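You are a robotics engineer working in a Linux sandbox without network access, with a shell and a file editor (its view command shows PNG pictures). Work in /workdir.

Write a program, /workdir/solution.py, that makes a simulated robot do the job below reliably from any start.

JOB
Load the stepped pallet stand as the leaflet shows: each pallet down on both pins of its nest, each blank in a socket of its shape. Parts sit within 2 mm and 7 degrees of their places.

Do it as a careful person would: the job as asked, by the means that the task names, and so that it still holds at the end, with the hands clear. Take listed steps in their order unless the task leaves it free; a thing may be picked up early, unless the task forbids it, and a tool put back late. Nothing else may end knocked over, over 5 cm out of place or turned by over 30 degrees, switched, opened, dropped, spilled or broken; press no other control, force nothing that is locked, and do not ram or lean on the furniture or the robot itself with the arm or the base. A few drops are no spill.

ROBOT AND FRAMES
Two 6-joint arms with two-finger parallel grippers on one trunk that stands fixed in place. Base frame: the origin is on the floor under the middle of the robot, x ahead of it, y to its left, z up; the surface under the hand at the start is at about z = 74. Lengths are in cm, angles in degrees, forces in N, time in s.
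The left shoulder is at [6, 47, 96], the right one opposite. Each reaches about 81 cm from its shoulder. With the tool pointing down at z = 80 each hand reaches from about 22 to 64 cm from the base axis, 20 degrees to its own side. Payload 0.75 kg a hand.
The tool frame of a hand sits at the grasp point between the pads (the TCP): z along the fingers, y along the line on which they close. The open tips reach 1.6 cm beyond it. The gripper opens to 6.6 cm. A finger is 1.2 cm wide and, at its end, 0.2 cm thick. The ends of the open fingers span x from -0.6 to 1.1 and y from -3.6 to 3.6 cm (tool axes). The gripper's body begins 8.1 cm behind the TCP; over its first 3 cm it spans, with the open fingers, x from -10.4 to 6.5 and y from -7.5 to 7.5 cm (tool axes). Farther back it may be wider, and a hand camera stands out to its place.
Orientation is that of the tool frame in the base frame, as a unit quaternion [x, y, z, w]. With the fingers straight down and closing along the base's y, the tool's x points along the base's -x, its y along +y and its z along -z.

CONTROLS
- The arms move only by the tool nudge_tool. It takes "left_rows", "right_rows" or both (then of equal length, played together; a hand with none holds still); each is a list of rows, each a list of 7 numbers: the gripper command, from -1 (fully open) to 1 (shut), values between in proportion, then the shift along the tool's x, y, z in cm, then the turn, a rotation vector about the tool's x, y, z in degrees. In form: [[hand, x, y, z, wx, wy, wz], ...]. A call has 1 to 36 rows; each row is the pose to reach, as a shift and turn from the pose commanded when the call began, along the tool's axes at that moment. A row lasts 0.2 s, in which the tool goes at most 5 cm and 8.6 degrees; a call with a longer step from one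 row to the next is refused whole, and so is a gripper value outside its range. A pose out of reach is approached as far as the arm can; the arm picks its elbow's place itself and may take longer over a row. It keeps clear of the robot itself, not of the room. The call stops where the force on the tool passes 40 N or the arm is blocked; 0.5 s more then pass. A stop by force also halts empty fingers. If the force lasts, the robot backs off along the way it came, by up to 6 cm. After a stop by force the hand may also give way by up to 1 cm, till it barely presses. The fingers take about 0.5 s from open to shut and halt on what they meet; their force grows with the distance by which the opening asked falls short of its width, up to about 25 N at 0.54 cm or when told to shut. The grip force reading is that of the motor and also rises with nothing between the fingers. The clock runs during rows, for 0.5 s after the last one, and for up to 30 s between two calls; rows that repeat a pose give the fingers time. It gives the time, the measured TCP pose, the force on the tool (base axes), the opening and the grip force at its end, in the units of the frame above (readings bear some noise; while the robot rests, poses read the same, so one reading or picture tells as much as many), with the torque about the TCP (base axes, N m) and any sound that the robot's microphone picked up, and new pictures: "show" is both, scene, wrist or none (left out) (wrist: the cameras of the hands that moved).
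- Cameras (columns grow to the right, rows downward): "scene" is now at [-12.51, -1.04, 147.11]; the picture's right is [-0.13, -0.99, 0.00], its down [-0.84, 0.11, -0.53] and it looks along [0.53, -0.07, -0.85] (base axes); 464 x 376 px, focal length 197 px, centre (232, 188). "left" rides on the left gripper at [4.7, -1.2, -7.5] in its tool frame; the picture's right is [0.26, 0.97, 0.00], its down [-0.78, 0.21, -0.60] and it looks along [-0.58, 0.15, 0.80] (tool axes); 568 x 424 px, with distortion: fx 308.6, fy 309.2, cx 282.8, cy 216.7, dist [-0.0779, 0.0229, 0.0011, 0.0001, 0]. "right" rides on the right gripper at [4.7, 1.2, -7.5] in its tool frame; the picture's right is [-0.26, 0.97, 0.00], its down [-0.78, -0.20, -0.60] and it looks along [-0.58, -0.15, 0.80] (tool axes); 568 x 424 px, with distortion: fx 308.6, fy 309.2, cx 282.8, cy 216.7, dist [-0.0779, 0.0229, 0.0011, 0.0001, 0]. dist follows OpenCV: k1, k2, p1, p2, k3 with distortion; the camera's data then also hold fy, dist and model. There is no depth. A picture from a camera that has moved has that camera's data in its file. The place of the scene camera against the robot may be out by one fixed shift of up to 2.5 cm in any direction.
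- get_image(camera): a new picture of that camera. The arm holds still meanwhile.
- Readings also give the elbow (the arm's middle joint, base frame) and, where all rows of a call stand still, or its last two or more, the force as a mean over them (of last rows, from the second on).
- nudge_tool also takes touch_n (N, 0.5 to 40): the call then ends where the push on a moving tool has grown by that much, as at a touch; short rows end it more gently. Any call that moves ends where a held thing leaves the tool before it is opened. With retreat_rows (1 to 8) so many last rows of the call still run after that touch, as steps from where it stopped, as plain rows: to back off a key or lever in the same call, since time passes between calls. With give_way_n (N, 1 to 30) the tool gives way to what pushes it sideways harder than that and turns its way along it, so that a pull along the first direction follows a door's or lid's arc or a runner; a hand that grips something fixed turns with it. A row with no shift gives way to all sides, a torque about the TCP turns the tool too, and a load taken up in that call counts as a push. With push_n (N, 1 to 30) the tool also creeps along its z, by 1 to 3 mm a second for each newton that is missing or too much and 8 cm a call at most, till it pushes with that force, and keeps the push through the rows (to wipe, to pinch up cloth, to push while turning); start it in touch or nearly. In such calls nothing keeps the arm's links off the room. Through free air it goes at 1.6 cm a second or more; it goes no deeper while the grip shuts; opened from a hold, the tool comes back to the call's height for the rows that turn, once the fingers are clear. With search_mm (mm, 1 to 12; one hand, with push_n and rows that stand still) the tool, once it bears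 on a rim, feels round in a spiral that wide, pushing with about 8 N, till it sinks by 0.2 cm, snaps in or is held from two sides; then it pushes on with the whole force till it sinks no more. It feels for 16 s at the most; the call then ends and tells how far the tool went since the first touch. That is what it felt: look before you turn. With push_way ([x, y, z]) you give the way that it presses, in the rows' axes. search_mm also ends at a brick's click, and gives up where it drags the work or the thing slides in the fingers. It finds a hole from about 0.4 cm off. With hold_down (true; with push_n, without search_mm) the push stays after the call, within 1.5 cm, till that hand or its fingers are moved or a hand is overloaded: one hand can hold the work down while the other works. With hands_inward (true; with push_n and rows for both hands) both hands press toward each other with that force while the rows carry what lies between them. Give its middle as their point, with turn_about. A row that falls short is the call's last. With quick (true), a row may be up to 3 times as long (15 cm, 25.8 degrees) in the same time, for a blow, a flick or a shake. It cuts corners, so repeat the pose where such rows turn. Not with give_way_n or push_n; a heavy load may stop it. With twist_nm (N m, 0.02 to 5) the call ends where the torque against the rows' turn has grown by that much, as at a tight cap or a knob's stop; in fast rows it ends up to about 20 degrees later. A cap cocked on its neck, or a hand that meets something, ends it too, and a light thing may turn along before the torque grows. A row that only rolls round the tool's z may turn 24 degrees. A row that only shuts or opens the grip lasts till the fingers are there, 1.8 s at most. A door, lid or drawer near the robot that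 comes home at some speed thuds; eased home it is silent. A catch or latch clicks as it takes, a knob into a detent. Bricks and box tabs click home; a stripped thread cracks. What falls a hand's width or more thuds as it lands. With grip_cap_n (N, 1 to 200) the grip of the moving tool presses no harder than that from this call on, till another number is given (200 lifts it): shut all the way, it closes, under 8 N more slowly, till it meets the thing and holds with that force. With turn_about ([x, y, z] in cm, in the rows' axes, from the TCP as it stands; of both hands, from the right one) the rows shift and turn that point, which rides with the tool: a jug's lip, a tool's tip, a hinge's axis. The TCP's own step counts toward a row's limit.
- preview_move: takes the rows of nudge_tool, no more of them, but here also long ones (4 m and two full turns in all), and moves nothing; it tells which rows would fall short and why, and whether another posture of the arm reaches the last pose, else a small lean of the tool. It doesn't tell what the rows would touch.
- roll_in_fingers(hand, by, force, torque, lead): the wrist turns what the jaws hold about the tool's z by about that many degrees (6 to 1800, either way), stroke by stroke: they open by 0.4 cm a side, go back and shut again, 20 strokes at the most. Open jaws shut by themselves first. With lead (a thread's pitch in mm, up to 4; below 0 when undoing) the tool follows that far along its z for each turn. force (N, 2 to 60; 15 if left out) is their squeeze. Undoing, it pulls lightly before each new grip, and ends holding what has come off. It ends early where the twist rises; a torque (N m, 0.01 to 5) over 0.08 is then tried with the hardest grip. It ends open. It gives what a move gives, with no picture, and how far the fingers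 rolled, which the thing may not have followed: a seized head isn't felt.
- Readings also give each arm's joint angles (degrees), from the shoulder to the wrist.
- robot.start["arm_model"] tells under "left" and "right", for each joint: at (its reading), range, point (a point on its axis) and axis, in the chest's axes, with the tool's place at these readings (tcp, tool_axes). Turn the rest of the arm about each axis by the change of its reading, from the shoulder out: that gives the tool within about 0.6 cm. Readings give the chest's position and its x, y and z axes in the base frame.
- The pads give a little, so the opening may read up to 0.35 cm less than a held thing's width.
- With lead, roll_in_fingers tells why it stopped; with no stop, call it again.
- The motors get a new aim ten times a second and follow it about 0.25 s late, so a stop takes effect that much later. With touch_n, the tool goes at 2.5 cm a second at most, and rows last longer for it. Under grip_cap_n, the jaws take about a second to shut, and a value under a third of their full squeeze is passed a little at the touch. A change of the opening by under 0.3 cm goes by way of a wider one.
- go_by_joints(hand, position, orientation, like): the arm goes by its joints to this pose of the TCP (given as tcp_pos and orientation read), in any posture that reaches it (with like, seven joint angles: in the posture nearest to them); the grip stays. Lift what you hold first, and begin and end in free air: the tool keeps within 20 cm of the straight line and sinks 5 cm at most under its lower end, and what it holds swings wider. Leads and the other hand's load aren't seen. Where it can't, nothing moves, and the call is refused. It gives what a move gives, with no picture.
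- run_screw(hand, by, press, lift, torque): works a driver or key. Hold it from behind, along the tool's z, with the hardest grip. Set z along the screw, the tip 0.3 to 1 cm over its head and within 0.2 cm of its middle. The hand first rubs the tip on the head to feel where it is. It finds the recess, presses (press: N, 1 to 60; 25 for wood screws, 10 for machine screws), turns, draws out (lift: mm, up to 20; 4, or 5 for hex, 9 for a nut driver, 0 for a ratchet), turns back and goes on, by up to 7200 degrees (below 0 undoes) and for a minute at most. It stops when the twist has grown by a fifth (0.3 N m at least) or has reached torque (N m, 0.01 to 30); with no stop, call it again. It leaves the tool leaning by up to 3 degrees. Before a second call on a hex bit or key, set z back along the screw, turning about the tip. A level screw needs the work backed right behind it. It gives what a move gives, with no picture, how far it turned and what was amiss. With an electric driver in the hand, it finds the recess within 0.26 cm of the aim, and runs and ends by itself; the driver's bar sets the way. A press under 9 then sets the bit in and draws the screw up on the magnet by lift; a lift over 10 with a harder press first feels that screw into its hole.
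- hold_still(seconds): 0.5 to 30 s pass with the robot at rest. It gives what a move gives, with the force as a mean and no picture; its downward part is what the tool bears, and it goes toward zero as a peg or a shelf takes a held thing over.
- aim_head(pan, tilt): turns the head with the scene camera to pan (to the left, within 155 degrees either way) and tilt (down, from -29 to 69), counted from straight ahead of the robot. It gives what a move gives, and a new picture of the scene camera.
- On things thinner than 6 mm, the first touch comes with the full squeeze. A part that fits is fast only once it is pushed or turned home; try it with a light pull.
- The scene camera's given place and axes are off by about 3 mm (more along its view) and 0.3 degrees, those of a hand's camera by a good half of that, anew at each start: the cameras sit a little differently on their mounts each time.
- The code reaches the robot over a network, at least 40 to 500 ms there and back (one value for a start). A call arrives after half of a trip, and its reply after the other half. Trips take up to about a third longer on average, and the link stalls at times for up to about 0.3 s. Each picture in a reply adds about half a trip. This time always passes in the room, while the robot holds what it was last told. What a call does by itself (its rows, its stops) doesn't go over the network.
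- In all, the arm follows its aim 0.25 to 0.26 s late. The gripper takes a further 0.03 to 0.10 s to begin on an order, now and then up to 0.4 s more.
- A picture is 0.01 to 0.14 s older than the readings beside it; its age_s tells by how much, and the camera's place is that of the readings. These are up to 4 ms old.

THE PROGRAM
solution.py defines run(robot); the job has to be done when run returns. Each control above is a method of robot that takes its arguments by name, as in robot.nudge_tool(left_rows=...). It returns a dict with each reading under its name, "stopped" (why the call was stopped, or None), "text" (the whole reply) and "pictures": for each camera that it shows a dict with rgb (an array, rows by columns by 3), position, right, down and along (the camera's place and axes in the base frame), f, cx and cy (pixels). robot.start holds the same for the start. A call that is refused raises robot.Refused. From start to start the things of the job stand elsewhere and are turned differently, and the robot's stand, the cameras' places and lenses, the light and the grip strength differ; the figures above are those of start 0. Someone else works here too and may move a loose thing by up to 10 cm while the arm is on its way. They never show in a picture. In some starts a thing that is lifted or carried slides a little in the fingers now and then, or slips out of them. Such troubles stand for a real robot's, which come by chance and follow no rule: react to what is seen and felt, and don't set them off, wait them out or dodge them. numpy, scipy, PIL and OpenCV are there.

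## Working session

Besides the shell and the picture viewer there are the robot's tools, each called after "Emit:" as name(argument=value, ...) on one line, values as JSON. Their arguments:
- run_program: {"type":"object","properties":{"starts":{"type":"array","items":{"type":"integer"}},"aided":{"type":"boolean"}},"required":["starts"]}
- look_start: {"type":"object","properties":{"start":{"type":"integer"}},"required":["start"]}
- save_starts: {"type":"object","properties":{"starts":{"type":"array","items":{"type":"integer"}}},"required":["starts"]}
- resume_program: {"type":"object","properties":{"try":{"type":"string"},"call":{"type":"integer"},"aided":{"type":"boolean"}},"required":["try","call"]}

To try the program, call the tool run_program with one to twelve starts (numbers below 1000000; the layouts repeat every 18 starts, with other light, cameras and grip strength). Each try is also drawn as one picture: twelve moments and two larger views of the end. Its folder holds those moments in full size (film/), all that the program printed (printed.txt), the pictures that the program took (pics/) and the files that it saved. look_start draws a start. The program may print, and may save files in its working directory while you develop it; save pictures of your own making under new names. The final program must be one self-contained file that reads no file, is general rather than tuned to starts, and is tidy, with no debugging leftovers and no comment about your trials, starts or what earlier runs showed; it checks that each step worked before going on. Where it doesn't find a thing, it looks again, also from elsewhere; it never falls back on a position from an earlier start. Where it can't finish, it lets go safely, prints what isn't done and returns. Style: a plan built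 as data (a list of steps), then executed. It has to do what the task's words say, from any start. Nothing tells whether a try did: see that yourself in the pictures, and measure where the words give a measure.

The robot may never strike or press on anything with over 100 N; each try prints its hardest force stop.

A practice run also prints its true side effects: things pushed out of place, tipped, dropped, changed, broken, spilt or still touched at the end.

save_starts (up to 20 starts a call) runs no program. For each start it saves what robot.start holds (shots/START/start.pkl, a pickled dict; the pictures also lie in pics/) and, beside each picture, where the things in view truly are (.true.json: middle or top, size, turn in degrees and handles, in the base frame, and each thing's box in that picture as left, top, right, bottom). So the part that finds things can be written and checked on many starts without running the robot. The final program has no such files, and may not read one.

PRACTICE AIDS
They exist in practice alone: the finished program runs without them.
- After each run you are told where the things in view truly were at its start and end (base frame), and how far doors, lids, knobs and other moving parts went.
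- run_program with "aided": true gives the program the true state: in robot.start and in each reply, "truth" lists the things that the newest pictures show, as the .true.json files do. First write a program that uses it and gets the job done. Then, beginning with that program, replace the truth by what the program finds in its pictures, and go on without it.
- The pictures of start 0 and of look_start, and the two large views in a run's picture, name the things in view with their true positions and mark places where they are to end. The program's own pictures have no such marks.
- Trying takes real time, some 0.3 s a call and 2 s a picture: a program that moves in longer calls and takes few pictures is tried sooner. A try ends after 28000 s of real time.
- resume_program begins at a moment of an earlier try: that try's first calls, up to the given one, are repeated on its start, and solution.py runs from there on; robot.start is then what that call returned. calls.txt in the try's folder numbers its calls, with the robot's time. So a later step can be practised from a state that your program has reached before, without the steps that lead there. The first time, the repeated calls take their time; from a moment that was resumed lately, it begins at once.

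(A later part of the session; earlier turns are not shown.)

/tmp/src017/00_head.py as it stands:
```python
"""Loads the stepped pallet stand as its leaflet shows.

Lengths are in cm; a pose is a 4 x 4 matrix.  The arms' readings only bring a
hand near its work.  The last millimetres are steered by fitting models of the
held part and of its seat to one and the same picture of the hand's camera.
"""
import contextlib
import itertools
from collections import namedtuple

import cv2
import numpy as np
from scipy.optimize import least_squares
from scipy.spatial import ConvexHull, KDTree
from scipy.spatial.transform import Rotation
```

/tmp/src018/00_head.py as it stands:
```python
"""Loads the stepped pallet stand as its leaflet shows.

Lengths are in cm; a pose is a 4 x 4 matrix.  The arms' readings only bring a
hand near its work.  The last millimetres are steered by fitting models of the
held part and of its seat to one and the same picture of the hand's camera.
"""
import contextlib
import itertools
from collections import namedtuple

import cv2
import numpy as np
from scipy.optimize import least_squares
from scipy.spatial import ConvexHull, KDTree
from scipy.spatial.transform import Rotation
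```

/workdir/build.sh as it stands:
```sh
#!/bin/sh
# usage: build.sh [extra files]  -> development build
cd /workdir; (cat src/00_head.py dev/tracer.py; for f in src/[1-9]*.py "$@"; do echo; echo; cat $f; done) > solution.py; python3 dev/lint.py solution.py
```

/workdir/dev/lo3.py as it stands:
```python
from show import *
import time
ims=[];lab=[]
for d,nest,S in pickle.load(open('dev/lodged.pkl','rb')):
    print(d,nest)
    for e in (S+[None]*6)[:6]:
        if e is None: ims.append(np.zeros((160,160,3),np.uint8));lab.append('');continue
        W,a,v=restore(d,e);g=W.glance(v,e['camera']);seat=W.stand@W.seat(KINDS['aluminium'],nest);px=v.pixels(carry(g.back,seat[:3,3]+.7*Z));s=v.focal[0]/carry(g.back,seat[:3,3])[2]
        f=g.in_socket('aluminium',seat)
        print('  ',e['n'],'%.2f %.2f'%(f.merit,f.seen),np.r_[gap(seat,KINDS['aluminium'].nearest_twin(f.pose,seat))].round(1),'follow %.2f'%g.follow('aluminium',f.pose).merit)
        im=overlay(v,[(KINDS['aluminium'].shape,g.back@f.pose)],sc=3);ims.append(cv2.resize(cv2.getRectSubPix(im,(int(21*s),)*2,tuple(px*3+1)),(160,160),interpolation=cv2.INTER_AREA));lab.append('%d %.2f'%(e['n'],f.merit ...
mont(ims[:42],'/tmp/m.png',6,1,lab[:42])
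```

```bash
cd /workdir; cat src/60_grasp.py src/70_scout.py
```

```text
# ------------------------------------------------------------------ choosing grasps

Grasp = namedtuple("Grasp", "tool width cost")  # tool is the tool's pose in the part's frame
Move = namedtuple("Move", "cost arm grasp opening goal")  # goal is the part's pose while it is held there
PAD = TIP - 0.3 * Z
PITCHES = (0, 10, 20, 30, 37.5, 45, 52.5, 60, 75, 90, 127.5, 135, 142.5, 160, 180)
ASKEW = unit(np.array([way for way in itertools.product((-1, 0, 1), repeat=3) if any(way)]))
TRANSFER = 10.0


def grasps_of(kind):
    """The ways to hold a part, short of those that its symmetry adds."""
    grasps, pinch = [], FINGERS_DOWN @ pose(-PAD)
    for bearing, width, low, high, cost in kind.holds:
        by_plate = width == BY_PLATE[1]
        for pitch in {wrap(sign * pitch) for pitch in PITCHES for sign in (-1, 1)}:
            if abs(pitch) > (180 if by_plate else 90 if kind.is_blank else 53):
                continue
            sine, cosine = np.sin(np.radians(pitch)), np.cos(np.radians(pitch))
            inset = 0.3 + 0.5 * abs(sine * cosine) + 0.3 * abs(cosine)
            level = low + inset if cosine > 0.4 else (low + high) / 2
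            contacts = [(-0.35 * sine ** 3 * kind.is_blank, level, 0)]
            if by_plate and 25 < abs(pitch) < 100:
                contacts.append((1.8 * np.sign(pitch), level, 3.6))
            if kind.is_blank and cosine > 0.4:
                contacts.append((contacts[0][0], 1.2, 3.6))
            grasps += [Grasp(pose(turn=(bearing - 90) * Z) @ pose((x, 0, z), pitch * Y) @ pinch, width, cost + extra)
                       for x, z, extra in contacts]
    if kind.is_blank:
        grasps += [Grasp(pose(turn=bearing * Z) @ pose(turn=90 * X) @ pose(back * Z) @ pinch, BLANK_HEIGHT, 1 + 5 * back)
                   for bearing in range(0, 720 // len(kind.twins), 10) for back in (0, 0.6)]
    else:
        grasps += [Grasp(pose((PIN_OFFSET, side, PLATE / 2), bearing * Z) @ pose(turn=90 * X) @ pinch, PLATE, 3)
                   for side, bearings in ((-1.2, range(15, 76, 15)), (1.2, range(90, 166, 15))) for bearing in bearings]
    return grasps


GRASPS = {name: grasps_of(kind) for name, kind in KINDS.items()}


def strain(arm, tools):
    """How awkward each pose is for the arm by itself; infinite where it is out of the question."""
    lean, slant = np.degrees(np.arccos(np.clip(-tools[..., 2, 2], -1, 1))), abs(tools[..., 2, 1])
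    leeway = arm.leeway(tools)
    cost = (lean / 32) ** 2 + 12 * slant + 3 * np.maximum(1 - leeway / 16, 0) ** 2
    return np.where((leeway > 2) & (lean < 63) & (slant < 0.4), cost, np.inf)


def crowding(arm, tools, width, relief):
    """The cost of the lack of room at each pose, and the opening with which the fingers best go there."""
    cost, opening = np.full(len(tools), np.inf), np.full(len(tools), width + 0.8)
    for play, costs in ((1.8, (np.inf, 3.5, 0.3, 0)), (0.8, (np.inf, 6, 2.5, 2.5))):
        left = np.flatnonzero(cost > 3)
        new = np.array(costs)[relief.room(arm, tools[left], width + play)]
        opening[left[new < cost[left]]] = width + play
        cost[left] = np.minimum(cost[left], new)
    return cost, opening


class Planner:
    """Finds the cheapest chain of grasps, with stops on the bench, that takes a part to its seat."""

    def __init__(self, world, arms, part, relief):
        self.world, self.arms, self.part, self.relief = world, arms, part, relief
        self.ways = list(itertools.product(arms, GRASPS[part.name]))
        self.places, self.to_go, self.costs = np.zeros((0, 4, 4)), np.zeros(0), np.zeros((len(self.ways), 0))
        self.has_seat = self.has_stops = False

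    def options(self, arm, grasp, places, tries=24, slop=0):
        """For each place: the cost of holding the part there, the symmetry used, and the fingers' opening."""
        twins = self.part.kind.twins
        tools = places[:, None] @ (twins @ grasp.tool)
        cost, opening = strain(arm, tools), np.zeros(tools.shape[:2])
        for mishap in self.world.mishaps:
            alike = np.einsum("...ij,ij", tools[..., :3, :3], mishap[:3, :3]) > 2.9
            cost += (norm(tools[..., :3, 3] - mishap[:3, 3]) < 3) * (1 + 4 * alike)
        cost[cost.argsort(axis=1).argsort(axis=1) >= tries] = np.inf
        able = np.isfinite(cost)
        if able.any():
            extra, opening[able] = crowding(arm, tools[able], grasp.width + 0.03 * slop, self.relief)
            cost[able] += extra
        best = cost.argmin(axis=1)
        return cost.min(axis=1), twins[best], opening[np.arange(len(places)), best]

    def table(self, places, tries=24, slop=0):
        return np.array([self.options(arm, grasp, places, tries, slop)[0] for arm, grasp in self.ways])

    def aim_at(self, nest):
        self.places, self.to_go = self.world.stand @ [self.world.seat(self.part.kind, nest)], np.zeros(1)
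        self.costs = self.table(self.places) + [[2 * grasp.cost] for _, grasp in self.ways]
        self.has_seat = True

    def allow_stops(self):
        """Adds places on the bench: as stops on the way to the seat, or as ends if there is none."""
        kind, end = self.part.kind, self.places[0] if self.has_seat else self.world.stand
        shoulders = [min((arm.linkage.shoulder for arm in self.arms), key=lambda shoulder: norm(shoulder - place[:3, 3]))
                     for place in (self.part.pose, end)]
        upright = tilt_of(kind.nearest_twin(self.part.pose, np.eye(4))) < 20
        frames = attitudes(kind, kind.rests[:1 if upright else None], 22.5)
        stops = np.array([moved(frame, spot + kind.depth(frame) * Z) for spot in self.world.spots(self.part, shoulders)
                          for frame in frames])
        if self.has_stops or not len(stops):
            return
        self.has_stops = True
        self.places = np.concatenate([self.places, stops])
        self.costs = np.hstack([self.costs, self.table(stops, 3)])
        self.to_go = np.r_[self.to_go, 5 * (abs(stops[:, 2, 2]) < 0.9) + (np.inf if self.has_seat else 0)]
        for _ in range(3):
            self.to_go = np.minimum(self.to_go, (self.costs + self.onward()[:, None]).min(axis=0))

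    def onward(self):
        """For each way to hold the part, the cost of getting it from the hand to its end."""
        return (self.costs + self.to_go).min(axis=1, initial=np.inf) + [TRANSFER + grasp.cost for _, grasp in self.ways]

    def first_move(self, slop=0):
        """The best way to take the part; with slop, one in which the closing fingers turn it by so many degrees."""
        middle, tipping = self.part.middle, 0.7 if self.part.kind.is_blank else 0.35
        turns = np.unique(slop * ASKEW * (tipping, tipping, 1), axis=0)
        places = np.array([pose(middle, turn) @ pose(-middle) @ self.part.pose for turn in turns])
        totals = self.table(places, slop=slop) + self.onward()[:, None]
        way, place = np.unravel_index(totals.argmin(), totals.shape)
        arm, grasp = self.ways[way]
        _, twins, openings = self.options(arm, grasp, places[[place]], slop=slop)
        return Move(totals.min(), arm, grasp._replace(tool=twins[0] @ grasp.tool), openings[0], places[place])

    def next_move(self, arm, grasp):
        """Where best to put the part as it is held now, and whether that is its seat."""
        shift, turn = gap(inverse(grasp.tool), arm.hold)
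        slid = norm(shift) > 0.45 or norm(turn) > 4
        grasp = grasp._replace(tool=inverse(arm.hold)) if slid else grasp
        while True:
            costs, twins, openings = self.options(arm, grasp, pose(0.3 * slid * Z) @ self.places)
            costs[:int(self.has_seat)] += 2 * grasp.cost
            costs += self.to_go
            if costs.min(initial=np.inf) < np.inf:
                best = costs.argmin()
                return Move(costs[best], arm, grasp, openings[best], self.places[best] @ twins[best]), best < self.has_seat
            count = len(self.places)
            self.allow_stops()
            if len(self.places) == count:
                return None, False
# ------------------------------------------------------------------ looking around

BENCH_HEIGHT = 74.0
SWINGS = (0, -6, 6, -12, 12, -20, 20, -28, 28, -36, 36)


class Scout:
    """Takes the hands from place to place and keeps the world up to date with what they see."""

    def __init__(self, robot):
        self.robot = robot
        self.calibration = Calibration(BENCH_HEIGHT)
        self.world = World(self.calibration)
        self.arms = [Arm(robot, side, self.calibration) for side in ("right", "left")]
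        self.lookouts = {arm: lookouts(arm, BENCH_HEIGHT) for arm in self.arms}
        self.parked, self.colours = set(), {}

    def go(self, arm, goal):
        load = carry(arm.hold, arm.load.kind.shape.points[::8]) if arm.load else np.zeros((0, 3))
        arm.follow(route(arm, goal, self.world.relief(layers=0 if arm.load else 2), load), 0.7 if arm.load else 1, 2)

    def park(self, arm):
        if arm not in self.parked:
            self.go(arm, pose(arm.linkage.shoulder * (1, 1.15, 1) + (24, 0, 4)) @ FINGERS_DOWN)
            self.parked.add(arm)

    def travel(self, arm, goal):
        """Brings one hand to a pose, with the other out of its way."""
        for other in self.arms:
            if other is not arm:
                self.park(other)
        self.parked.discard(arm)
        self.go(arm, goal)

    def look(self, arm, picture=None):
        """Takes a picture; gives it, less what the hand holds, and the pose of the camera."""
        view = arm.view(picture)
        if arm.load:
            self.check_hold(arm, view)
            held = view.covered(carry(inverse(arm.mount) @ arm.hold, corners) for corners in arm.load.kind.shape.corners)
            view.free = view.free & ~widened(held, 4)
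        fit = self.sight_stand(arm, view)
        camera = arm.camera if fit is None else self.world.stand @ inverse(fit.pose)
        trace("look", n=self.robot.n, side=arm.side, joints=arm.joints, camera=camera, believed=arm.camera, fit=fit and tuple(fit), mount=arm.mount, opening=arm.opening, load=arm.load and arm.load.name, hold=arm.hold, stand=self.world.stand, values=self.calibration.values, parts=[(p.name, p.pose, p.nest, p.proof) for p in self.world.parts], board=self.world.board, tray=self.world.tray)  # DEV
        log("  look", arm.side, *((fit.share, fit.count, np.r_[gap(arm.tool, camera @ inverse(arm.mount))]) if fit else ()))  # DEV
        return view, camera

    def sight_stand(self, arm, view):
        """Fits the stand to a picture; a good sight of it also improves the calibration."""
        if len(self.calibration.sights[arm.side]) < 3:
            fit = find_stand(view, arm.camera, self.world.bench)
        else:
            expected = inverse(arm.camera) @ self.world.stand
            shape = self.world.loaded_stand()
            fit = view.fit(shape, expected, [0.3] * 3 + [0.5] * 3, (7, 4, 2))
            if fit.share < 0.55 or fit.count < 150:
                return None
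        if fit and fit.count > 900 and not arm.touching and not arm.load:
            self.calibration.add(arm, fit)
        return fit

    def check_hold(self, arm, view):
        """Finds how the part lies in the fingers; the farther it would have slid, the more proof that needs."""
        kind, back, axes = arm.load.kind, inverse(arm.mount), arm.hold[:3, :3]
        others = [(self.world.loaded_stand(), inverse(arm.camera) @ self.world.stand)]

        def settle(guess, anchor=None):
            return view.match(kind, guess, (0.12, 0.05, 0.12, 0.5, 0.5, 0.5), others, anchor=anchor, axes=axes)

        def worth(fit):
            slide = norm(carry(arm.mount @ fit.pose @ inverse(arm.holds[0]), PAD) - PAD)
            area, usual = (view.covered([carry(frame, kind.corners)]).sum() for frame in (fit.pose, back @ arm.holds[0]))
            return 0.3 + (fit.share - 0.3) * min(1.15 * area / (usual + 1), 1) - 0.15 * slide

        fit = kept = settle(back @ arm.hold, back @ arm.holds[-1])
        log("  hold", fit.share, fit.count, np.r_[gap(arm.holds[0], arm.mount @ fit.pose)], arm.opening)  # DEV
        has_slid = len(arm.holds) > 1
        if has_slid or worth(kept) < (0.75 if kind.is_blank else 0.57):
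            starts = [back @ arm.hold]
            for drop in (0, 0.9):
                guesses = [back @ pose(PAD + drop * Z, swing * Y) @ pose(-PAD) @ arm.holds[0] for swing in SWINGS]
                starts += view.search(kind.shape, guesses, 1.0, others)[:3]
            slid = max((settle(view.fit(kind.shape, start, (0.5, 0.06, 0.5, 0.7, 8, 0.7), (10, 5, 3), others,
                                        back @ arm.holds[0], axes).pose) for start in starts), key=worth)
            log("  SLID" if worth(slid) > worth(kept) + (0.02 if has_slid else 0.08) else "  slid?", fit.share, slid.share, fit.count, slid.count, np.r_[gap(arm.holds[0], arm.mount @ slid.pose)])  # DEV
            if worth(slid) > worth(kept) + (0.02 if has_slid else 0.08):
                fit = slid
                arm.holds.append(arm.mount @ slid.pose)
        arm.hold, arm.hold_share = arm.mount @ fit.pose, fit.share

    def glance(self, arm):
        return self.world.glance(*self.look(arm))

    def clear_lookouts(self, arm):
        return self.lookouts[arm][self.world.relief(layers=2).room(arm, self.lookouts[arm], arm.WIDEST) == 3]

    def find_stand(self):
        for arm in self.arms:
            self.look(arm, self.robot.start["pictures"][arm.side])
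        for x, arm, out in itertools.product((32, 44), self.arms, (25, 5, 45)):
            if any(self.calibration.sights.values()):
                return
            self.travel(arm, pose((x, out * np.sign(arm.linkage.shoulder[1]), BENCH_HEIGHT + 31)) @ FINGERS_DOWN)
            self.look(arm)
        raise Trouble("the stand is nowhere to be seen")

    def calibrate(self):
        """Looks at the stand with each hand from a few unlike postures."""
        self.arms.sort(key=lambda arm: norm(arm.linkage.shoulder - self.world.stand[:3, 3]))
        for arm in self.arms[::-1]:
            relief, sights, tried = self.world.relief(), self.calibration.sights[arm.side], [arm.joints]
            tools = self.clear_lookouts(arm)
            merit = np.sqrt(sharpness(arm, tools, carry(self.world.stand, SCREWS + 0.1 * Z), relief)).mean(axis=1)
            while len(sights) < 3:
                if len(tried) > 9:
                    raise Trouble(f"the {arm.side} hand does not see the stand well")
                novelty = norm((arm.linkage.angles(tools)[:, None] - tried) * (1, 1, 1, 1, 1, 0.4)).min(axis=1)
                score = 10 * merit / merit.max() + np.minimum(novelty, 50) / 15 - 0.7 * effort(arm, tools)
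                self.travel(arm, tools[score.argmax()])
                self.look(arm)
                tried.append(arm.joints)

    def read_leaflet(self):
        world, arm = self.world, self.arms[0]
        points = carry(world.stand, [(29 + 0.55 * z, y, z) for z in (2, 7) for y in range(-24, -5, 3)])
        tools = self.clear_lookouts(arm)
        facing = world.stand[:3, :3] @ unit(0.55 * Z - X)
        sharp = np.minimum(sharpness(arm, tools, points, Relief(world.bench, world.floors()), facing), 9)
        weights = np.ones(len(points))
        for _ in range(8):
            best = (sharp @ weights / weights.sum() - 0.3 * effort(arm, tools)).argmax()
            self.travel(arm, tools[best])
            reading = read_leaflet(*self.look(arm), world.bench)
            if reading:
                world.board, self.colours = reading
                return
            weights *= np.where(sharp[best] > 0, 0.3, 1)
            sharp[best] = 0
        raise Trouble("the leaflet cannot be read")

    def scan(self, points, weights, detail, least, finished=lambda: False, study=None, facing=Z):
        """Looks at weighted points, with detail pixels to the cm, while a picture brings the least weight."""
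        relief, outlooks = self.world.relief(), []
        for arm in self.arms:
            tools = self.clear_lookouts(arm)
            outlooks.append((arm, tools, sharpness(arm, tools, points, relief, facing) > detail))
        while not finished():
            choices = []
            for arm, tools, seen in outlooks:
                gains = seen @ weights
                worth = np.where(gains >= least, gains, 0) / (4 + effort(arm, tools) + 3 * (arm in self.parked))
                choices.append((worth.max(), arm, tools[worth.argmax()], seen[worth.argmax()]))
            worth, arm, tool, seen = max(choices, key=lambda choice: choice[0])
            if not worth:
                return
            self.travel(arm, tool)
            if arm.opening < arm.WIDEST - 0.3:
                arm.jaws(arm.WIDEST)
            (study or self.world.update)(self.glance(arm))
            weights = weights * ~seen

    def ground(self):
        """Points just over the bench within the arms' reach, and how near each is to the stand."""
        cells = CHART[::6, ::6].reshape(-1, 2)
        reach = np.min([norm(cells - arm.linkage.shoulder[:2]) for arm in self.arms], axis=0)
        cells = cells[(reach < 78) & (cells[:, 0] > PLATFORM[:, 0].max())]
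        points = np.c_[cells, Relief(self.world.bench, self.world.floors()).under(cells) + 1.5]
        ahead, aside, _ = carry(inverse(self.world.stand), points).T
        return points, np.exp(-(ahead / 28) ** 4 - (aside / 58) ** 6)

    def take_stock(self):
        points, nearness = self.ground()
        self.scan(points, nearness * (points[:, 2] < self.world.bench + 2), 6, 8)
        self.world.find_tray()
        self.search(KINDS)
        log("stock", [p.name[:2] + " %.1f" % p.proof for p in self.world.parts], self.world.tray_score)  # DEV

    def search(self, names, around=None):
        """Looks for missing parts: where one was last seen, at doubtful finds, then everywhere."""
        def found():
            return self.world.missing().isdisjoint(names)

        points, nearness = self.ground()
        for detail in (8, 11):
            if around is not None and not found():
                self.scan(points, np.exp(-0.5 * (norm((points - around)[:, :2]) / detail) ** 2), detail, 2, found)
            doubtful = [part.middle + Z for part in self.world.loose()
                        if part.name in self.world.missing() and part.proof < World.SURE]
            if doubtful and not found():
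                self.scan(np.array(doubtful), np.ones(len(doubtful)), detail + 3, 1, found)
            if not found():
                self.scan(points, nearness + 0.1, detail, 60 / detail, found)
```

```bash
cd /workdir; cat src/40_arm.py src/35_find.py
```

```text
# ------------------------------------------------------------------ the arms

FINGERS_DOWN = pose(turn=(0, 180, 0))


def twists(axes, centres, point):
    """How a point moves and turns for a degree about each of some axes; one column each."""
    return np.vstack([np.radians(np.cross(axes, point - centres)).T, np.transpose(axes)])


class Linkage:
    """The joints of one arm, counted the same way round on both sides."""

    def __init__(self, model, chest):
        points, at = np.array(model["point"]) + chest, model["at"]
        upper = points[3] - points[1]
        self.shoulder = points[1]
        self.upper, self.fore = norm(upper), norm(points[5] - points[3])
        self.hand = norm(np.array(model["tcp"]) + chest - points[5])
        ahead = np.cross(model["axis"][1], Z)
        self.crank = np.degrees(np.arctan2(upper @ ahead, upper[2])) - at[1]
        self.low, self.high = np.delete(np.array(model["range"]), 2, axis=0).T

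    def links(self, q):
        """The frames of the six joints and of the tool."""
        turns = np.radians(np.asarray(q) + [0, self.crank, -self.crank, 0, 0, 0])
        steps = np.tile(np.eye(4), (7, *turns.shape[:-1], 1, 1))
        for k, (i, j) in enumerate(((0, 1), (2, 0), (2, 0), (0, 1), (2, 0), (0, 1))):
            steps[k, ..., i, i] = steps[k, ..., j, j] = np.cos(turns[..., k])
            steps[k, ..., j, i], steps[k, ..., i, j] = np.sin(turns[..., k]), -np.sin(turns[..., k])
        for k, shift in ((0, self.shoulder), (2, self.upper * Z), (4, self.fore * Z), (6, self.hand * Z)):
            steps[k, ..., :3, 3] = shift
        return list(itertools.accumulate(steps, np.matmul))

    def tool(self, q):
        return self.links(q)[-1]

    def slopes(self, q, point):
        """How a point that rides with the tool moves and turns for a degree of each joint."""
        frames = np.array(self.links(q)[:6])
        return twists(frames[range(6), :3, (2, 1, 1, 2, 1, 2)], frames[:, :3, 3], point)

    def angles(self, tools):
        """Joint angles for tool poses, with the elbow up and the wrist bent down."""
        out = tools[..., :3, 3] - self.hand * tools[..., :3, 2] - self.shoulder
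        span = norm(out)
        swing = np.arctan2(out[..., 1], out[..., 0])
        cosine = (span ** 2 - self.upper ** 2 - self.fore ** 2) / (2 * self.upper * self.fore)
        elbow = np.arccos(np.clip(cosine, -1, 1))
        lean = (np.arctan2(norm(out[..., :2]), out[..., 2])
                - np.arctan2(self.fore * np.sin(elbow), self.upper + self.fore * np.cos(elbow)))
        side = np.stack([-np.sin(swing), np.cos(swing), 0 * swing], axis=-1)
        along = np.cross(side, Z) * np.sin(lean + elbow)[..., None] + Z * np.cos(lean + elbow)[..., None]
        wrist = np.stack([np.cross(side, along), side, along], axis=-2) @ tools[..., :3, :3]
        q = np.stack([swing, lean, elbow, np.arctan2(wrist[..., 1, 2], wrist[..., 0, 2]),
                      np.arccos(np.clip(wrist[..., 2, 2], -1, 1)),
                      np.arctan2(wrist[..., 2, 1], -wrist[..., 2, 0])], axis=-1)
        return np.degrees(q) + [0, -self.crank, self.crank, 0, 0, 0]

    def leeway(self, tools, offsets):
        """Degrees left to the nearest joint stop, straight elbow or straight wrist."""
        q = self.angles(tools) - offsets
        low = np.maximum(self.low, [-120, -90, self.crank + 10, -100, 12, -180])
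        high = np.minimum(self.high, [120, 180, 165, 100, 180, 180])
        return np.minimum(q - low, high - q).min(axis=-1)

    def forearm(self, tools):
        """Points under the forearm."""
        frames = self.links(self.angles(tools))
        elbow, wrist = frames[2][..., None, :3, 3], frames[4][..., None, :3, 3]
        return wrist + np.linspace(0.1, 0.7, 7)[:, None] * (elbow - wrist) - 3.5 * Z


class Eye:
    """A hand's camera: where it sits on the tool, and what the fingers hide from it."""

    def __init__(self, view, tool, opening):
        self.lens = view
        self.listed = inverse(tool) @ view.read
        fit = view.fit(finger_outlines(opening), inverse(self.listed), [0.3] * 3 + [0.01] * 3, (24, 12, 6, 3))
        self.mount = inverse(fit.pose) if fit.share > 0.5 else self.listed
        self.share = fit.share  # DEV
        columns, rows = (np.arange(1.5, size, 4) for size in view.size)
        self.grid = (len(rows), len(columns))
        self.sights = carry(self.mount, 30 * view.rays(np.stack(np.meshgrid(columns, rows), axis=-1)))
        self.masks = {}
        fingers = view.rgb[~widened(self.free(opening), 10)] + 0.5
        self.white = np.median(fingers / fingers.mean(axis=1, keepdims=True), axis=0)

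    def free(self, opening):
        """Which pixels the fingers leave free."""
        opening = round(opening * 20) / 20
        if opening not in self.masks:
            hidden = fingers_shape(opening).hides(self.sights, self.mount[:3, 3], 0.03)
            hidden = cv2.resize(hidden.reshape(self.grid).astype(np.float32), tuple(self.lens.size))
            self.masks[opening] = blurred(hidden, 2) < 0.15
        return self.masks[opening]

    def sees(self, points, opening, border=8):
        """Which points, given in the tool's frame, come into the picture."""
        seen = carry(inverse(self.mount), points)
        self.lens.free = self.free(opening)
        return (seen[..., 2] > 3) & self.lens.shows(self.lens.pixels(seen), border)


class Calibration:
    """The stand's place and the errors of both arms' readings, from sights of the stand."""

    ARM = {"left": slice(4, 16), "right": slice(16, 28)}
    DOUBT = np.r_[50, 50, 0.5, 50, np.tile(np.r_[1.2, 0.8, 0.8, 3.5, 2, 2.5, [0.04] * 3, [0.2] * 3], 2)]
    NOISE = np.diag(np.square([0.04] * 3 + [0.08] * 3))

    def __init__(self, bench):
        self.prior = np.r_[40, 0, bench, np.zeros(25)]
        self.values = self.prior.copy()
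        self.sights = {side: [] for side in self.ARM}

    @property
    def stand(self):
        return pose(self.values[:3], self.values[3] * Z)

    def offsets(self, arm):
        return self.values[self.ARM[arm.side]][:6]

    def mount(self, arm):
        shift, turn = self.values[self.ARM[arm.side]][6:].reshape(2, 3)
        return pose(TIP + shift, turn) @ pose(-TIP) @ arm.eye.mount

    def add(self, arm, fit):
        sights = self.sights[arm.side]
        sights.append((arm, arm.joints, fit))
        if len(sights) > 14:
            postures = np.array([joints for _, joints, _ in sights])
            apart = norm(postures[:, None] - postures) + np.tril(np.full((len(sights),) * 2, np.inf))
            del sights[apart.min(axis=1).argmin()]
        for tolerance in (1e4, 1e3, 100, 20, 20) if len(sights) < 5 else (20, 20):
            self._refine(tolerance)

    def _refine(self, tolerance):
        knowledge = np.diag(self.DOUBT ** -2)
        pull = knowledge @ (self.prior - self.values)
        stand = self.stand
        for arm, joints, fit in itertools.chain(*self.sights.values()):
            joints = joints + self.offsets(arm)
            tip = arm.linkage.tool(joints) @ pose(TIP)
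            seen = stand @ inverse(fit.pose) @ inverse(self.mount(arm)) @ pose(TIP)
            miss = np.r_[gap(tip, seen)]
            by_stand = np.c_[np.eye(6, 3), twists(np.eye(3), stand[:3, 3], seen[:3, 3])]
            slope = np.zeros((6, len(self.values)))
            slope[:, :4] = -by_stand[:, [0, 1, 2, 5]]
            slope[:, self.ARM[arm.side]] = np.c_[arm.linkage.slopes(joints, tip[:3, 3]), np.kron(np.eye(2), tip[:3, :3])]
            trust = np.linalg.inv(by_stand @ fit.spread @ by_stand.T * 4 + self.NOISE)
            trust /= 1 + miss @ trust @ miss / tolerance
            knowledge = knowledge + slope.T @ trust @ slope
            pull = pull + slope.T @ trust @ miss
        self.values = self.values + np.linalg.solve(knowledge, pull)


class Trouble(Exception):
    """A step did not go as meant."""


class Arm:
    """Moves one hand.  The poses that it takes and gives are true ones, not readings."""

    WIDEST = 6.6
    FRICTION = np.array([0.12, 0.64, 0.24, 0.12, 0.11, 0.06])  # degrees by which a joint trails its command
    SAG = 0.025 * np.eye(6)[1]  # degrees for each cm that the wrist is out from the shoulder

    def __init__(self, robot, side, calibration):
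        self.robot, self.side, self.calibration = robot, side, calibration
        self.linkage = Linkage(robot.start["arm_model"][side], np.array(robot.start["chest position"]))
        self.reply = robot.start
        self.joints = self.linkage.angles(self.reading())
        self.eye = Eye(View(robot.start["pictures"][side]), self.reading(), self.opening)
        self.command, self.drag, self.touching = self.joints, np.zeros(6), False
        self.grip = -1.0
        self.load = None  # the part in the fingers
        self.hold, self.hold_share = None, 0.0  # its pose in the tool's frame, and how well that was last seen
        self.holds = []  # that pose as it was taken, and after each slide

    def reading(self):
        turn = Rotation.from_quat(self.reply[f"{self.side}_orientation"]).as_rotvec(degrees=True)
        return pose(self.reply[f"{self.side}_tcp_pos"], turn)

    @property
    def opening(self):
        return self.reply[f"{self.side}_gripper_width"]

    @property
    def tool(self):
        return self.linkage.tool(self.joints + self.calibration.offsets(self))

    @property
    def mount(self):
        return self.calibration.mount(self)

    @property
    def camera(self):
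        return self.tool @ self.mount

    def leeway(self, tools):
        return self.linkage.leeway(tools, self.calibration.offsets(self))

    def view(self, picture=None):
        view = View(picture or self.robot.get_image(camera=self.side)["pictures"][self.side])
        view.free, view.white = self.eye.free(self.opening), self.eye.white
        self.joints = self.linkage.angles(view.read @ inverse(self.eye.listed))
        return view

    def commands(self, path):
        """What the joints must be told, against sag and friction, to go along a path of readings."""
        drags, extreme = [self.drag], path[0]
        for joints in path[1:]:
            drags.append(np.where(abs(joints - extreme) > 0.03, np.sign(joints - extreme), drags[-1]))
            extreme = np.where((joints - extreme) * drags[-1] > 0, joints, extreme)
        self.drag = drags[-1]
        out = norm((self.linkage.links(path)[4][:, :3, 3] - self.linkage.shoulder)[:, :2])
        commands = path + self.FRICTION * np.array(drags) - self.SAG * out[:, None]
        return np.vstack([self.command, commands]) if self.touching else commands

    def play(self, commands):
        """Sends one row for each command after the first, which is the present one."""
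        for first in range(0, len(commands) - 1, 36):
            aims = self.linkage.tool(commands[first:first + 37])
            rows = [[self.grip, *step[:3, 3].tolist(), *turn_of(step).tolist()] for step in inverse(aims[0]) @ aims[1:]]
            self.reply = self.robot.nudge_tool(**{f"{self.side}_rows": rows})
            self.joints, self.command = self.linkage.angles(self.reading()), commands[-1]
            stopped = self.reply["stopped"] or ("out of reach" if "out of reach" in self.reply["text"] else None)
            if self.load and self.opening < 0.8:
                self.load.pose, self.load, stopped = self.tool @ self.hold, None, "its fingers are empty"
            if stopped:
                self.touching = False
                raise Trouble(f"the {self.side} arm stopped ({stopped})")

    def follow(self, path, pace, settle):
        """Eases along a path of true joint angles."""
        if self.leeway(self.linkage.tool(path[-1])) < min(-6, self.leeway(self.tool) - 1.5):
            raise Trouble(f"the {self.side} arm does not reach")
        path = path - self.calibration.offsets(self)
        commands = self.commands(path)
        tools = self.linkage.tool(commands)
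        turned = Rotation.from_matrix(tools[1:, :3, :3] @ tools[:-1, :3, :3].transpose(0, 2, 1))
        strides = np.max([norm(np.diff(tools[:, :3, 3], axis=0)) / 4.2, np.degrees(turned.magnitude()) / 7.8,
                          abs(np.diff(commands, axis=0)).max(axis=1) / 9], axis=0)
        progress = np.r_[0, np.cumsum(strides + 1e-6)] / pace
        for count in itertools.count(1):
            ticks = np.arange(count) + 0.5
            speeds = np.minimum(1, np.minimum(ticks / 1.5, (count - ticks) / 2.5))
            if speeds.sum() >= progress[-1]:
                break
        marks = np.r_[0, np.cumsum(speeds) / speeds.sum(), np.ones(settle)] * progress[-1]
        self.touching = False
        self.play(np.array([np.interp(marks, progress, column) for column in commands.T]).T)
        trace("move", side=self.side, start=path[0], goal=path[-1], drag=self.drag, joints=self.joints, count=count, pace=pace)  # DEV

    def slide(self, goal, pace=0.4):
        """Moves the tool in a straight line through free air."""
        self.follow(self.linkage.angles(straight(self.tool, goal)), pace, 1)

    def lower(self, goal, pace=0.12):
        """Moves the tool gently toward a pose where it may touch; tells by how much it stays above it."""
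        self.slide(goal, pace)
        self.touching = True
        return self.tool[2, 3] - goal[2, 3]

    def creep(self, point, shifts, turn=(0, 0, 0)):
        """Takes a point that rides with the tool through some small shifts, one to a row.

        The big joints stick most, so they only go on up or down, and the wrist does the steering.
        """
        slopes = self.linkage.slopes(self.joints + self.calibration.offsets(self), point)
        means = np.c_[np.linalg.solve(slopes, np.eye(6)[2]), np.eye(6)[:, [0, 3, 4, 5]]]
        care = np.diag([50, 50, 25, 1, 1, 2.5])
        gains = means @ np.linalg.pinv(np.vstack([care @ slopes @ means, np.diag([0, 6, 1, 1, 1])]))[:, :6] @ care
        commands = [self.command]
        for step in np.diff(np.c_[shifts, np.tile(turn, (len(shifts), 1))] @ gains.T, axis=0, prepend=0):
            drag = np.where(abs(step) > 0.03, np.sign(step), self.drag)
            commands.append(commands[-1] + step + (drag - self.drag) * self.FRICTION * (0.4, 0, 0, 0.4, 0.4, 0.4))
            self.drag = drag
        self.touching = True
        self.play(np.array(commands))

    def set_opening(self, opening):
        """The opening that the fingers take with the next rows."""
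        self.grip = float(np.clip(1 - 2 * opening / self.WIDEST, -1, 1))

    def jaws(self, opening):
        self.set_opening(opening)
        if abs(self.opening - min(opening, self.WIDEST)) > 0.15:
            self.play(np.array([self.command] * 3))


def straight(start, end):
    shift, turn = gap(start, end)
    count = 2 + int(norm(shift) / 0.7 + norm(turn) / 3)
    return np.array([moved(start, shift * part, turn * part) for part in np.linspace(0, 1, count)])
# ------------------------------------------------------------------ finding the stand and the leaflet

def blobs(mask, smallest):
    """The pixels of each patch of a mask."""
    count, labels, stats, _ = cv2.connectedComponentsWithStats(mask.astype(np.uint8))
    for k in range(1, count):
        left, top, width, height, area = stats[k]
        if area >= smallest:
            yield np.argwhere(labels[top:top + height, left:left + width] == k)[:, ::-1] + (left, top)


def on_level(view, camera, pixels, z):
    """Where the rays through some pixels meet a level plane."""
    rays = view.rays(pixels) @ camera[:3, :3].T
    return camera[:3, 3] + rays * ((z - camera[2, 3]) / np.minimum(rays[:, 2:], -0.02))


def screw_heads(view):
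    grey = blurred(view.rgb.mean(axis=2), 0.8)
    around = cv2.morphologyEx(grey, cv2.MORPH_CLOSE, np.ones((25, 25)))
    heads = []
    for patch in blobs((grey < 0.6 * around) & view.free, 5):
        short, long = np.linalg.eigvalsh(np.cov(patch.T) + np.eye(2) / 12)
        if long < 7 * short and len(patch) > 9.5 * np.sqrt(short * long):
            heads.append(patch.mean(axis=0))
    return np.reshape(heads, (-1, 2))


def find_stand(view, camera, bench):
    """The stand's pose in the camera's frame, from the pattern of its screw heads."""
    heads = screw_heads(view)
    if len(heads) < 5:
        return None
    guesses = {}
    for first, second in ((k, k + 1) for k in range(12) if k % 4 < 3):
        spots = on_level(view, camera, heads, bench + SCREWS[first, 2])
        links = spots[:, None] - spots[None]
        length = SCREWS[first, 1] - SCREWS[second, 1]
        for a, b in np.argwhere((abs(norm(links) - length) < 1.2) & (links[..., 1] > 0.5 * length)):
            yaw = np.degrees(np.arctan2(-links[a, b, 0], links[a, b, 1]))
            frame = (inverse(camera) @ pose((spots[a] + spots[b]) / 2, yaw * Z)
                     @ pose(-(SCREWS[first] + SCREWS[second]) / 2))
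            misses = norm(view.pixels(carry(frame, SCREWS))[:, None] - heads)
            pairs = tuple((k, misses[k].argmin()) for k in range(12) if misses[k].min() < 9)
            if len(pairs) >= 5:
                guesses[pairs] = frame
    fits = []
    for pairs in sorted(guesses, key=len, reverse=True)[:5]:
        screws, matches = np.array(pairs).T

        def misfit(step, frame=guesses[pairs], screws=screws, matches=matches):
            drawn = view.pixels(carry(frame @ pose(step[:3], step[3:]), SCREWS[screws]))
            return np.r_[(drawn - heads[matches]).ravel(), 0.2 * step]

        step = least_squares(misfit, np.zeros(6), loss="soft_l1").x
        fits.append(view.fit(STAND, guesses[pairs] @ pose(step[:3], step[3:]), [2] * 3 + [5] * 3, (5, 3, 2)))
    fits = [fit for fit in fits if fit.share > 0.5 and fit.count > 1100]
    return max(fits, key=lambda fit: (fit.share - 0.4) * fit.count, default=None)


def colour_masks(view):
    """Which pixels have the pallets' colours and that of brass."""
    hue, saturation, value = cv2.split(cv2.cvtColor(blurred(view.rgb / view.white, 0.8), cv2.COLOR_RGB2HSV))
    vivid = view.free & (saturation * value > 14)
    return {name: vivid & (abs(wrap(hue - middle)) < width) & (saturation > least)
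            for name, middle, width, least in (("red", 356, 20, 0.4), ("green", 135, 20, 0.33),
                                               ("blue", 222, 20, 0.33), ("brass", 46, 22, 0.42))}


def read_leaflet(view, camera, bench):
    """The board's pose, and the pallet colour that its view from above gives each nest."""
    masks = colour_masks(view)
    inks = blurred(np.dstack([masks[colour] for colour in BLANK_FOR]), 1)
    ends = carry(BOARD_FACE, [[plan_spot(*nest) + end * Y for end in (-0.72, 0.72)] for nest in NESTS])

    def inked(points):
        return inks[view.index(view.pixels(points))].mean(axis=-2)

    pixels = 2 * np.argwhere(widened(inks.max(axis=2) > 0.3, 6)[::2, ::2])[:, ::-1]
    if not len(pixels):
        return None
    guesses = []
    for yaw in range(-130, -49, 5):
        turned = pose(turn=yaw * Z)
        middle = carry(turned, ends.mean(axis=(0, 1)))
        feet = on_level(view, camera, pixels, bench + middle[2]) - middle
        on, between = (np.sqrt(inked(carry(inverse(camera), feet[:, None, None] + carry(turned, spots))).max(axis=2))
                       for spots in (ends, ends + PLAN_PITCH[0] / 2 * X))
        scores = (on - between).mean(axis=1)
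        guesses.append((scores.max(), inverse(camera) @ pose(feet[scores.argmax()]) @ turned))
    fit = view.fit(BOARD, max(guesses, key=lambda guess: guess[0])[1], (2, 2, 0.5, 0.5, 0.5, 8), (20, 14, 8, 4, 2))
    shares = inked(carry(fit.pose, ends))
    colours = [list(BLANK_FOR)[k] for k in shares.argmax(axis=1)]
    trace("leaflet", share=fit.share, shares=shares)  # DEV
    if fit.share > 0.55 and shares.max(axis=1).min() > 0.25 and all(colours.count(c) == 3 for c in BLANK_FOR):
        return camera @ fit.pose, dict(zip(NESTS, colours))
    return None
```

```bash
cd /workdir; export OMP_NUM_THREADS=1 OPENBLAS_NUM_THREADS=1; cat dev/ed.py dev/show.py dev/tracer.py dev/lint.py | head -120; cat dev/exp11.py
```

```text
def sub(p,a,b):
    p='/workdir/src/'+p;s=open(p).read();assert s.count(a)==1,(p,a,s.count(a));open(p,'w').write(s.replace(a,b))
def between(p,a,b,new):
    p='/workdir/src/'+p;s=open(p).read();assert s.count(a)==1,(p,a,s.count(a));i=s.index(a);j=s.index(b,i+1) if b else len(s);open(p,'w').write(s[:i]+new+s[j:])
from lib import *
# usage: show.py rundir n1,n2,.. [cols] [scale] [raw]
def looks(d):
    T=load(d);P={}
    for k,e in T:
        if k=='call' and e['reply'].get('pictures'): P[e['n']]=e['reply']['pictures']
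    return {e['n']:{**e,'pic':P[e['n']][e['side']]} for k,e in T if k=='look'}
def items_of(e):
    b=inverse(e['camera']);it=[(STAND,b@e['stand'])]
    if e['load']: it.append((KINDS[e['load']].shape,inverse(e['mount'])@e['hold']))
    for n,p,nest,pr in e['parts']:
        it.append((KINDS[n].shape,b@(p if nest is None else e['stand']@nest_pose(*nest)@pose((PLATE+BLANK_HEIGHT/2)*KINDS[n].is_blank*Z))))
    return it
_ARMS={}
def restore(d,e):
    '''world, arm and view as they were at a look'''
    if d not in _ARMS:
        st=pickle.load(open(d+'/trace.pkl','rb'))[1]['reply'];st['pictures']={k:pic(p) for k,p in st['pictures'].items()}
        class Rb: start=st
        cal=Calibration(74.);_ARMS[d]=cal,{k:Arm(Rb,k,cal) for k in('right','left')}
    cal,arms=_ARMS[d];cal.values=e['values'];cal.sights['right']=[1];W=World(cal);W.board,W.tray=e['board'],e['tray'];a=arms[e['side']]
    for n,p,nest,pr in e['parts']: q=Part(n,p);q.nest=nest;q.proof=pr;W.parts.append(q)
    a.reply={**a.reply,a.side+'_gripper_width':e['opening']};W.arms=list(arms.values())
    return W,a,a.view(pic(e['pic']))
if __name__=='__main__':
    d=sys.argv[1];d=d if os.path.isdir(d) else 'runs/'+d;L=looks(d);ns=[min(L,key=lambda m:abs(m-int(n))) for n in sys.argv[2].split(',')]
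    cols=int(sys.argv[3]) if len(sys.argv)>3 else 2;sc=float(sys.argv[4]) if len(sys.argv)>4 else 1.4;ims=[]
    for n in ns:
        e=L[n];v=View(pic(e['pic']));ims.append(overlay(v,[] if len(sys.argv)>5 else items_of(e),sc=sc))
    mont(ims,'/tmp/m.png',cols,1,ns)
import pickle as _pk, time as _tm, os as _os
_TR=[None]
def trace(kind,**k):
    if _TR[0]: _pk.dump((kind,k),_TR[0]);_TR[0].flush()
class _Rec:
    def __init__(s,r):
        s.r=r;s.start=r.start;s.Refused=r.Refused;s.n=0;s.t=0;s.truth={}
        if 'arm_model' not in s.start: s.start['arm_model']=_pk.load(open('/workdir/shots/0/start.pkl','rb'))['arm_model']
        _REC[0]=s;_TR[0]=open('trace.pkl','wb');s.note('start',{},r.start)
    def note(s,name,k,o):
        o=dict(o);s.t=o.get('time',s.t)
        if o.get('pictures'): o['pictures']={c:{**p,'rgb':cv2.imencode('.webp',p['rgb'],[cv2.IMWRITE_WEBP_QUALITY,101])[1] if 0 else cv2.imencode('.jpg',p['rgb'],[cv2.IMWRITE_JPEG_QUALITY,97,cv2.IMWRITE_JPEG_SAMPLING_FACTOR,cv2.IMWRITE_JPEG_SAMPLING_FACTOR_444])[1]} for c,p in o['pictures'].items()}
        trace('call',n=s.n,name=name,args=k,reply=o,wall=_tm.time(),cpu=_tm.process_time())
    def __getattr__(s,name):
        def f(**k):
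            o=getattr(s.r,name)(**k);s.n+=1;s.note(name,k,o);return o
        return f
_REC=[None,None]
def log(*a):
    if _REC[0] is None: return
    if _REC[1] is None: _REC[1]=open('out.txt','w');np.set_printoptions(precision=2,suppress=True,linewidth=200)
    print(_REC[0].n,'%.0f'%_REC[0].t,*[('%.2f'%x if isinstance(x,(float,np.floating)) else x) for x in a],file=_REC[1],flush=True)
import ast,sys,builtins,re,numpy as np
src=open(sys.argv[1]).read();t=ast.parse(src);W=list(ast.walk(t))
known=set(dir(np.zeros(1)))|set(dir([]))|set(dir({}))|set(dir(''))|set(dir(set()))|{'_replace','as_rotvec','vertices','equations','simplices','magnitude','x','uniform','nudge_tool','get_image','aim_head','flush','Refused','start'}
defs={n.name for n in W if isinstance(n,(ast.FunctionDef,ast.ClassDef))}
names={n.id for n in W if isinstance(n,ast.Name) and not isinstance(n.ctx,ast.Load)}|{n.arg for n in W if isinstance(n,ast.arg)}|{(a.asname or a.name) for n in W if isinstance(n,(ast.Import,ast.ImportFrom)) for a in n.names}|{n.name for n in W if isinstance(n,ast.ExceptHandler)}
stored={n.attr for n in W if isinstance(n,ast.Attribute) and not isinstance(n.ctx,ast.Load)}
known|=defs|stored|{n for n in names if n.isupper()}|{w for m in re.findall(r'namedtuple\("\w+", "([^"]+)"',src) for w in m.split()}
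def root(n):
    while isinstance(n,ast.Attribute): n=n.value
    return getattr(n,'id','')
for n in W:
    if isinstance(n,ast.Attribute) and n.attr not in known and root(n) not in('np','cv2','itertools','Rotation','_pk','_tm','_os','functools'): print('attr?',n.attr,n.lineno)
    if isinstance(n,ast.Name) and n.id not in names|defs|set(dir(builtins)): print('name?',n.id,n.lineno)
import symtable
top=symtable.symtable(src,'s','exec');G={s.get_name() for s in top.get_symbols() if s.is_assigned() or s.is_imported() or s.is_namespace()}|set(dir(builtins))
def walk(tb):
    for s in tb.get_symbols():
        if s.is_global() and s.get_name() not in G: print('undefined',s.get_name(),tb.get_name())
    for c in tb.get_children(): walk(c)
walk(top)
used={n.attr for n in W if isinstance(n,ast.Attribute) and isinstance(n.ctx,ast.Load)}|{n.id for n in W if isinstance(n,ast.Name) and isinstance(n.ctx,ast.Load)}
print('unused:',[d for d in (defs|stored|(G-set(dir(builtins))))-used if not d.startswith('_') and d!='run'])
# practice only: lets some parts go askew on the mouth of their seat, and goes on after a failed step
_insert,_plan,_D=Loader.insert,plan,{'rng':None}
def _dinsert(s,move,nest):
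    if _D['rng'] is None: _D['rng']=np.random.default_rng(int(s.scout.robot.start['pictures']['scene']['rgb'].sum()))
    rng=_D['rng'];arm,part=move.arm,move.arm.load
    if (part.name,nest) in _D or rng.random()>.3: _D[part.name,nest]=1;return _insert(s,move,nest)
    _D[part.name,nest]=1;b=part.kind.is_blank;depth=1.2 if b else 1.4
    s.scout.travel(arm,raised(arm,move.goal@move.grasp.tool,depth+2));aim=s.sight(arm,nest)
    off=pose(turn=rng.uniform(0,360)*Z)[:3,0]*rng.uniform(.1,.6);turn=np.zeros(3)
    if b: turn=arm.tool[:3,1]*rng.choice([0,rng.uniform(-22,22)])+rng.choice([0,rng.uniform(-25,25)])*Z
    elif rng.random()<.6:
        yaw=rng.choice([-1,1])*rng.uniform(4,14);turn=yaw*Z;pin=s.world.stand[:3,0]*PIN_OFFSET*rng.choice([-1,1]);off=pin-carry(pose(turn=turn),pin)
    goal=pose(aim.foot+aim.shift+off+(depth+.15)*Z,turn)@pose(turn=aim.turn)@pose(-aim.foot)@arm.tool
    if arm.leeway(goal)<3 or s.world.relief().room(arm,goal[None],move.opening)[0]<1: return _insert(s,move,nest)
    arm.slide(goal,.2);log('INJECTED',part.name,nest,off,turn)
    s.release(move)
    if not s.sits(part,nest,s.scout.glance(arm)): raise s.mishap(move,"the part does not sit right")
Loader.insert=_dinsert
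def plan(scout,loader):
    def soft(st):
        def f(*a):
            if a[1] and not scout.world.seated(loader.wanted(a[0],False),a[0]): return
            try: st.action(*a)
            except loader.faults as e: log('FAILED',st.what,e)
        return st._replace(action=f)
    return [soft(st) if st.what.startswith('seat') else st for st in _plan(scout,loader)]
```

```bash
cd /workdir; export OMP_NUM_THREADS=1 OPENBLAS_NUM_THREADS=1; ./build.sh; time python3 dev/lo3.py
```

```text
attr? suppress 2235
attr? query 1273
attr? format_exc 2250
attr? format_exc 1972
unused: ['truth', 'terms', 'yaw_of']
runs/018_start0 (2, 2)
   332 1.58 1.00 [-0.1 -0.   0.3  0.5 13.6  0.6] follow 0.90
   336 1.42 1.00 [ 0.2 -0.   0.6  1.7 12.5  0.1] follow -0.10
   340 1.33 1.00 [ -0.2   0.    0.4 -10.2  12.3  -1.7] follow 0.10
   342 0.81 1.00 [ 0.2 -0.   0.  -0.2  1.1  0.1] follow 0.37
   386 0.55 1.00 [  0.4   0.4   0.1 -12.4  -6.8   3.2] follow 0.52
runs/018_start17 (2, 2)
   314 1.51 1.00 [  0.1   0.    0.4   0.6 -13.6   0.2] follow 0.01
   318 1.21 1.00 [  0.1  -0.    0.6  12.6 -10.    2.5] follow 0.96
   366 1.14 1.00 [ 0.1  0.   0.5 12.6 -6.8  0.5] follow 0.81
   402 1.16 1.00 [  0.1  -0.1   0.6  12.4 -10.3   2.6] follow 0.98
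   433 0.00 0.00 [0. 0. 0. 0. 0. 0.] follow 0.00
runs/018_start17 (2, 2)
   583 1.67 1.00 [  0.   -0.1   0.4 -30.1  -0.1  -0.2] follow 0.95
   587 1.81 1.00 [ -0.   -0.1   0.3 -25.9   0.7   0.3] follow 0.86
   591 1.35 1.00 [  0.1  -0.2   0.6 -27.5   5.8  -0.4] follow 1.26
runs/018_start17 (0, 0)
   1068 1.48 1.00 [-0.1  0.2  0.5  9.3 -7.2 -1. ] follow 0.46
   1072 1.42 1.00 [ 0.5 -0.   0.4  3.5 28.7  1. ] follow 0.10
   1074 1.45 1.00 [-0.2 -0.   0.2 -0.1 -1.7  0.3] follow 0.20
   1083 0.78 1.00 [  0.    0.4   0.4 -11.7 -12.3   2.6] follow 0.43
   1098 0.94 1.00 [-0.3  0.4 -0.  -0.2 -0.3  0.3] follow 0.27
   1129 1.22 1.00 [-0.   0.1  0.4 13.7  1.4  1.2] follow -0.08
runs/018_start4 (2, 2)
   555 1.38 1.00 [-0.   0.   0.4 30.3  2.2 -1.8] follow 1.13
   559 1.69 1.00 [-0.2 -0.2  0.4 11.2  7.8  3.7] follow 1.01
   565 1.47 1.00 [ 0.   0.1  0.2 24.8 -0.5 -2.3] follow 1.63
   567 1.44 1.00 [ 0.   0.1  0.2 24.9 -1.6 -1.9] follow 1.59
   603 1.16 1.00 [-0.2 -0.1  0.4 27.3 -0.   0.5] follow 0.96
   607 1.33 1.00 [ 0.3 -0.2  0.5 26.3  0.7  0.3] follow 1.37
runs/017_start34 (2, 2)
   332 1.53 1.00 [-0.2  0.   0.4  0.3 13.2  0.2] follow 0.04
   387 1.70 1.00 [0.3 0.1 0.1 3.4 0.9 2.8] follow 1.25
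   389 1.39 1.00 [-0.3 -0.1  0.4 11.3  5.4 -0.5] follow 0.58
   401 0.54 1.00 [  0.2   0.4   0.4 -24.4   0.7   0.7] follow 0.04
   447 1.69 1.00 [ 0.3  0.1  0.2  2.5 26.8  3.2] follow 1.36
   471 0.64 1.00 [  0.3   0.3   0.4 -11.7  27.3  -6.1] follow 1.46
runs/018_start0 (2, 2)
   964 1.59 1.00 [ -0.   -0.2   0.5 -27.1  -1.9   0.3] follow 1.10
   968 1.75 1.00 [  0.   -0.1   0.3 -25.7  -1.1   2. ] follow 1.44
   972 1.29 1.00 [ -0.1  -0.3   0.4 -21.1  -4.    6.8] follow 1.50
   982 1.33 1.00 [  0.2   0.    0.3 -18.7  -2.6  -3.1] follow 1.38
   1018 1.34 1.00 [ -0.1   0.1   0.3 -15.9   1.9   2.7] follow 1.18
runs/018_start12 (2, 2)
   382 0.77 1.00 [ -0.3   0.4   0.3 -13.4   7.   -2.2] follow -0.49
   386 0.90 1.00 [-0.1 -0.2  0.6 22.6 15.4  1.3] follow 1.63
   392 0.82 1.00 [-0.2 -0.3  0.7  7.6 14.3 -0.1] follow 1.05
   414 1.16 1.00 [ 0.3  0.4  0.5 -2.8 13.7 10.4] follow 1.52
   416 0.96 1.00 [ -0.1   0.3   0.4 -13.  -12.    2.5] follow 1.01
   418 0.82 1.00 [ -0.   -0.2   0.3 -15.2   1.5   3.2] follow 0.89
runs/018_start12 (1, 1)
   534 0.75 1.00 [ 0.2 -0.3  0.3 14.2  1.  -0.4] follow -0.65
   538 0.88 1.00 [-0.1 -0.3  0.4 21.8 12.5 -1. ] follow 0.01
   540 0.96 1.00 [ -0.7   0.1   0.6 -26.6 -15.1  -8. ] follow 1.06
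   544 0.63 1.00 [ -0.1  -0.    0.2 -24.   14.4  -1.7] follow 0.26
runs/018_start0 (0, 0)
   2212 0.95 1.00 [ -0.4   0.1   0.5 -31.3   0.9  -4.2] follow 0.23
   2214 0.84 1.00 [ 0.2 -0.2  0.4 26.3 -0.6  1.5] follow 0.78
   2218 1.06 1.00 [  0.6   0.    0.2 -15.2  26.9  -6.1] follow 1.24
   2234 0.95 1.00 [ 0.4 -0.5  0.4  0.8 13.6 -3.8] follow 0.06
real	0m22.791s
user	0m20.385s
sys	0m1.426s
```

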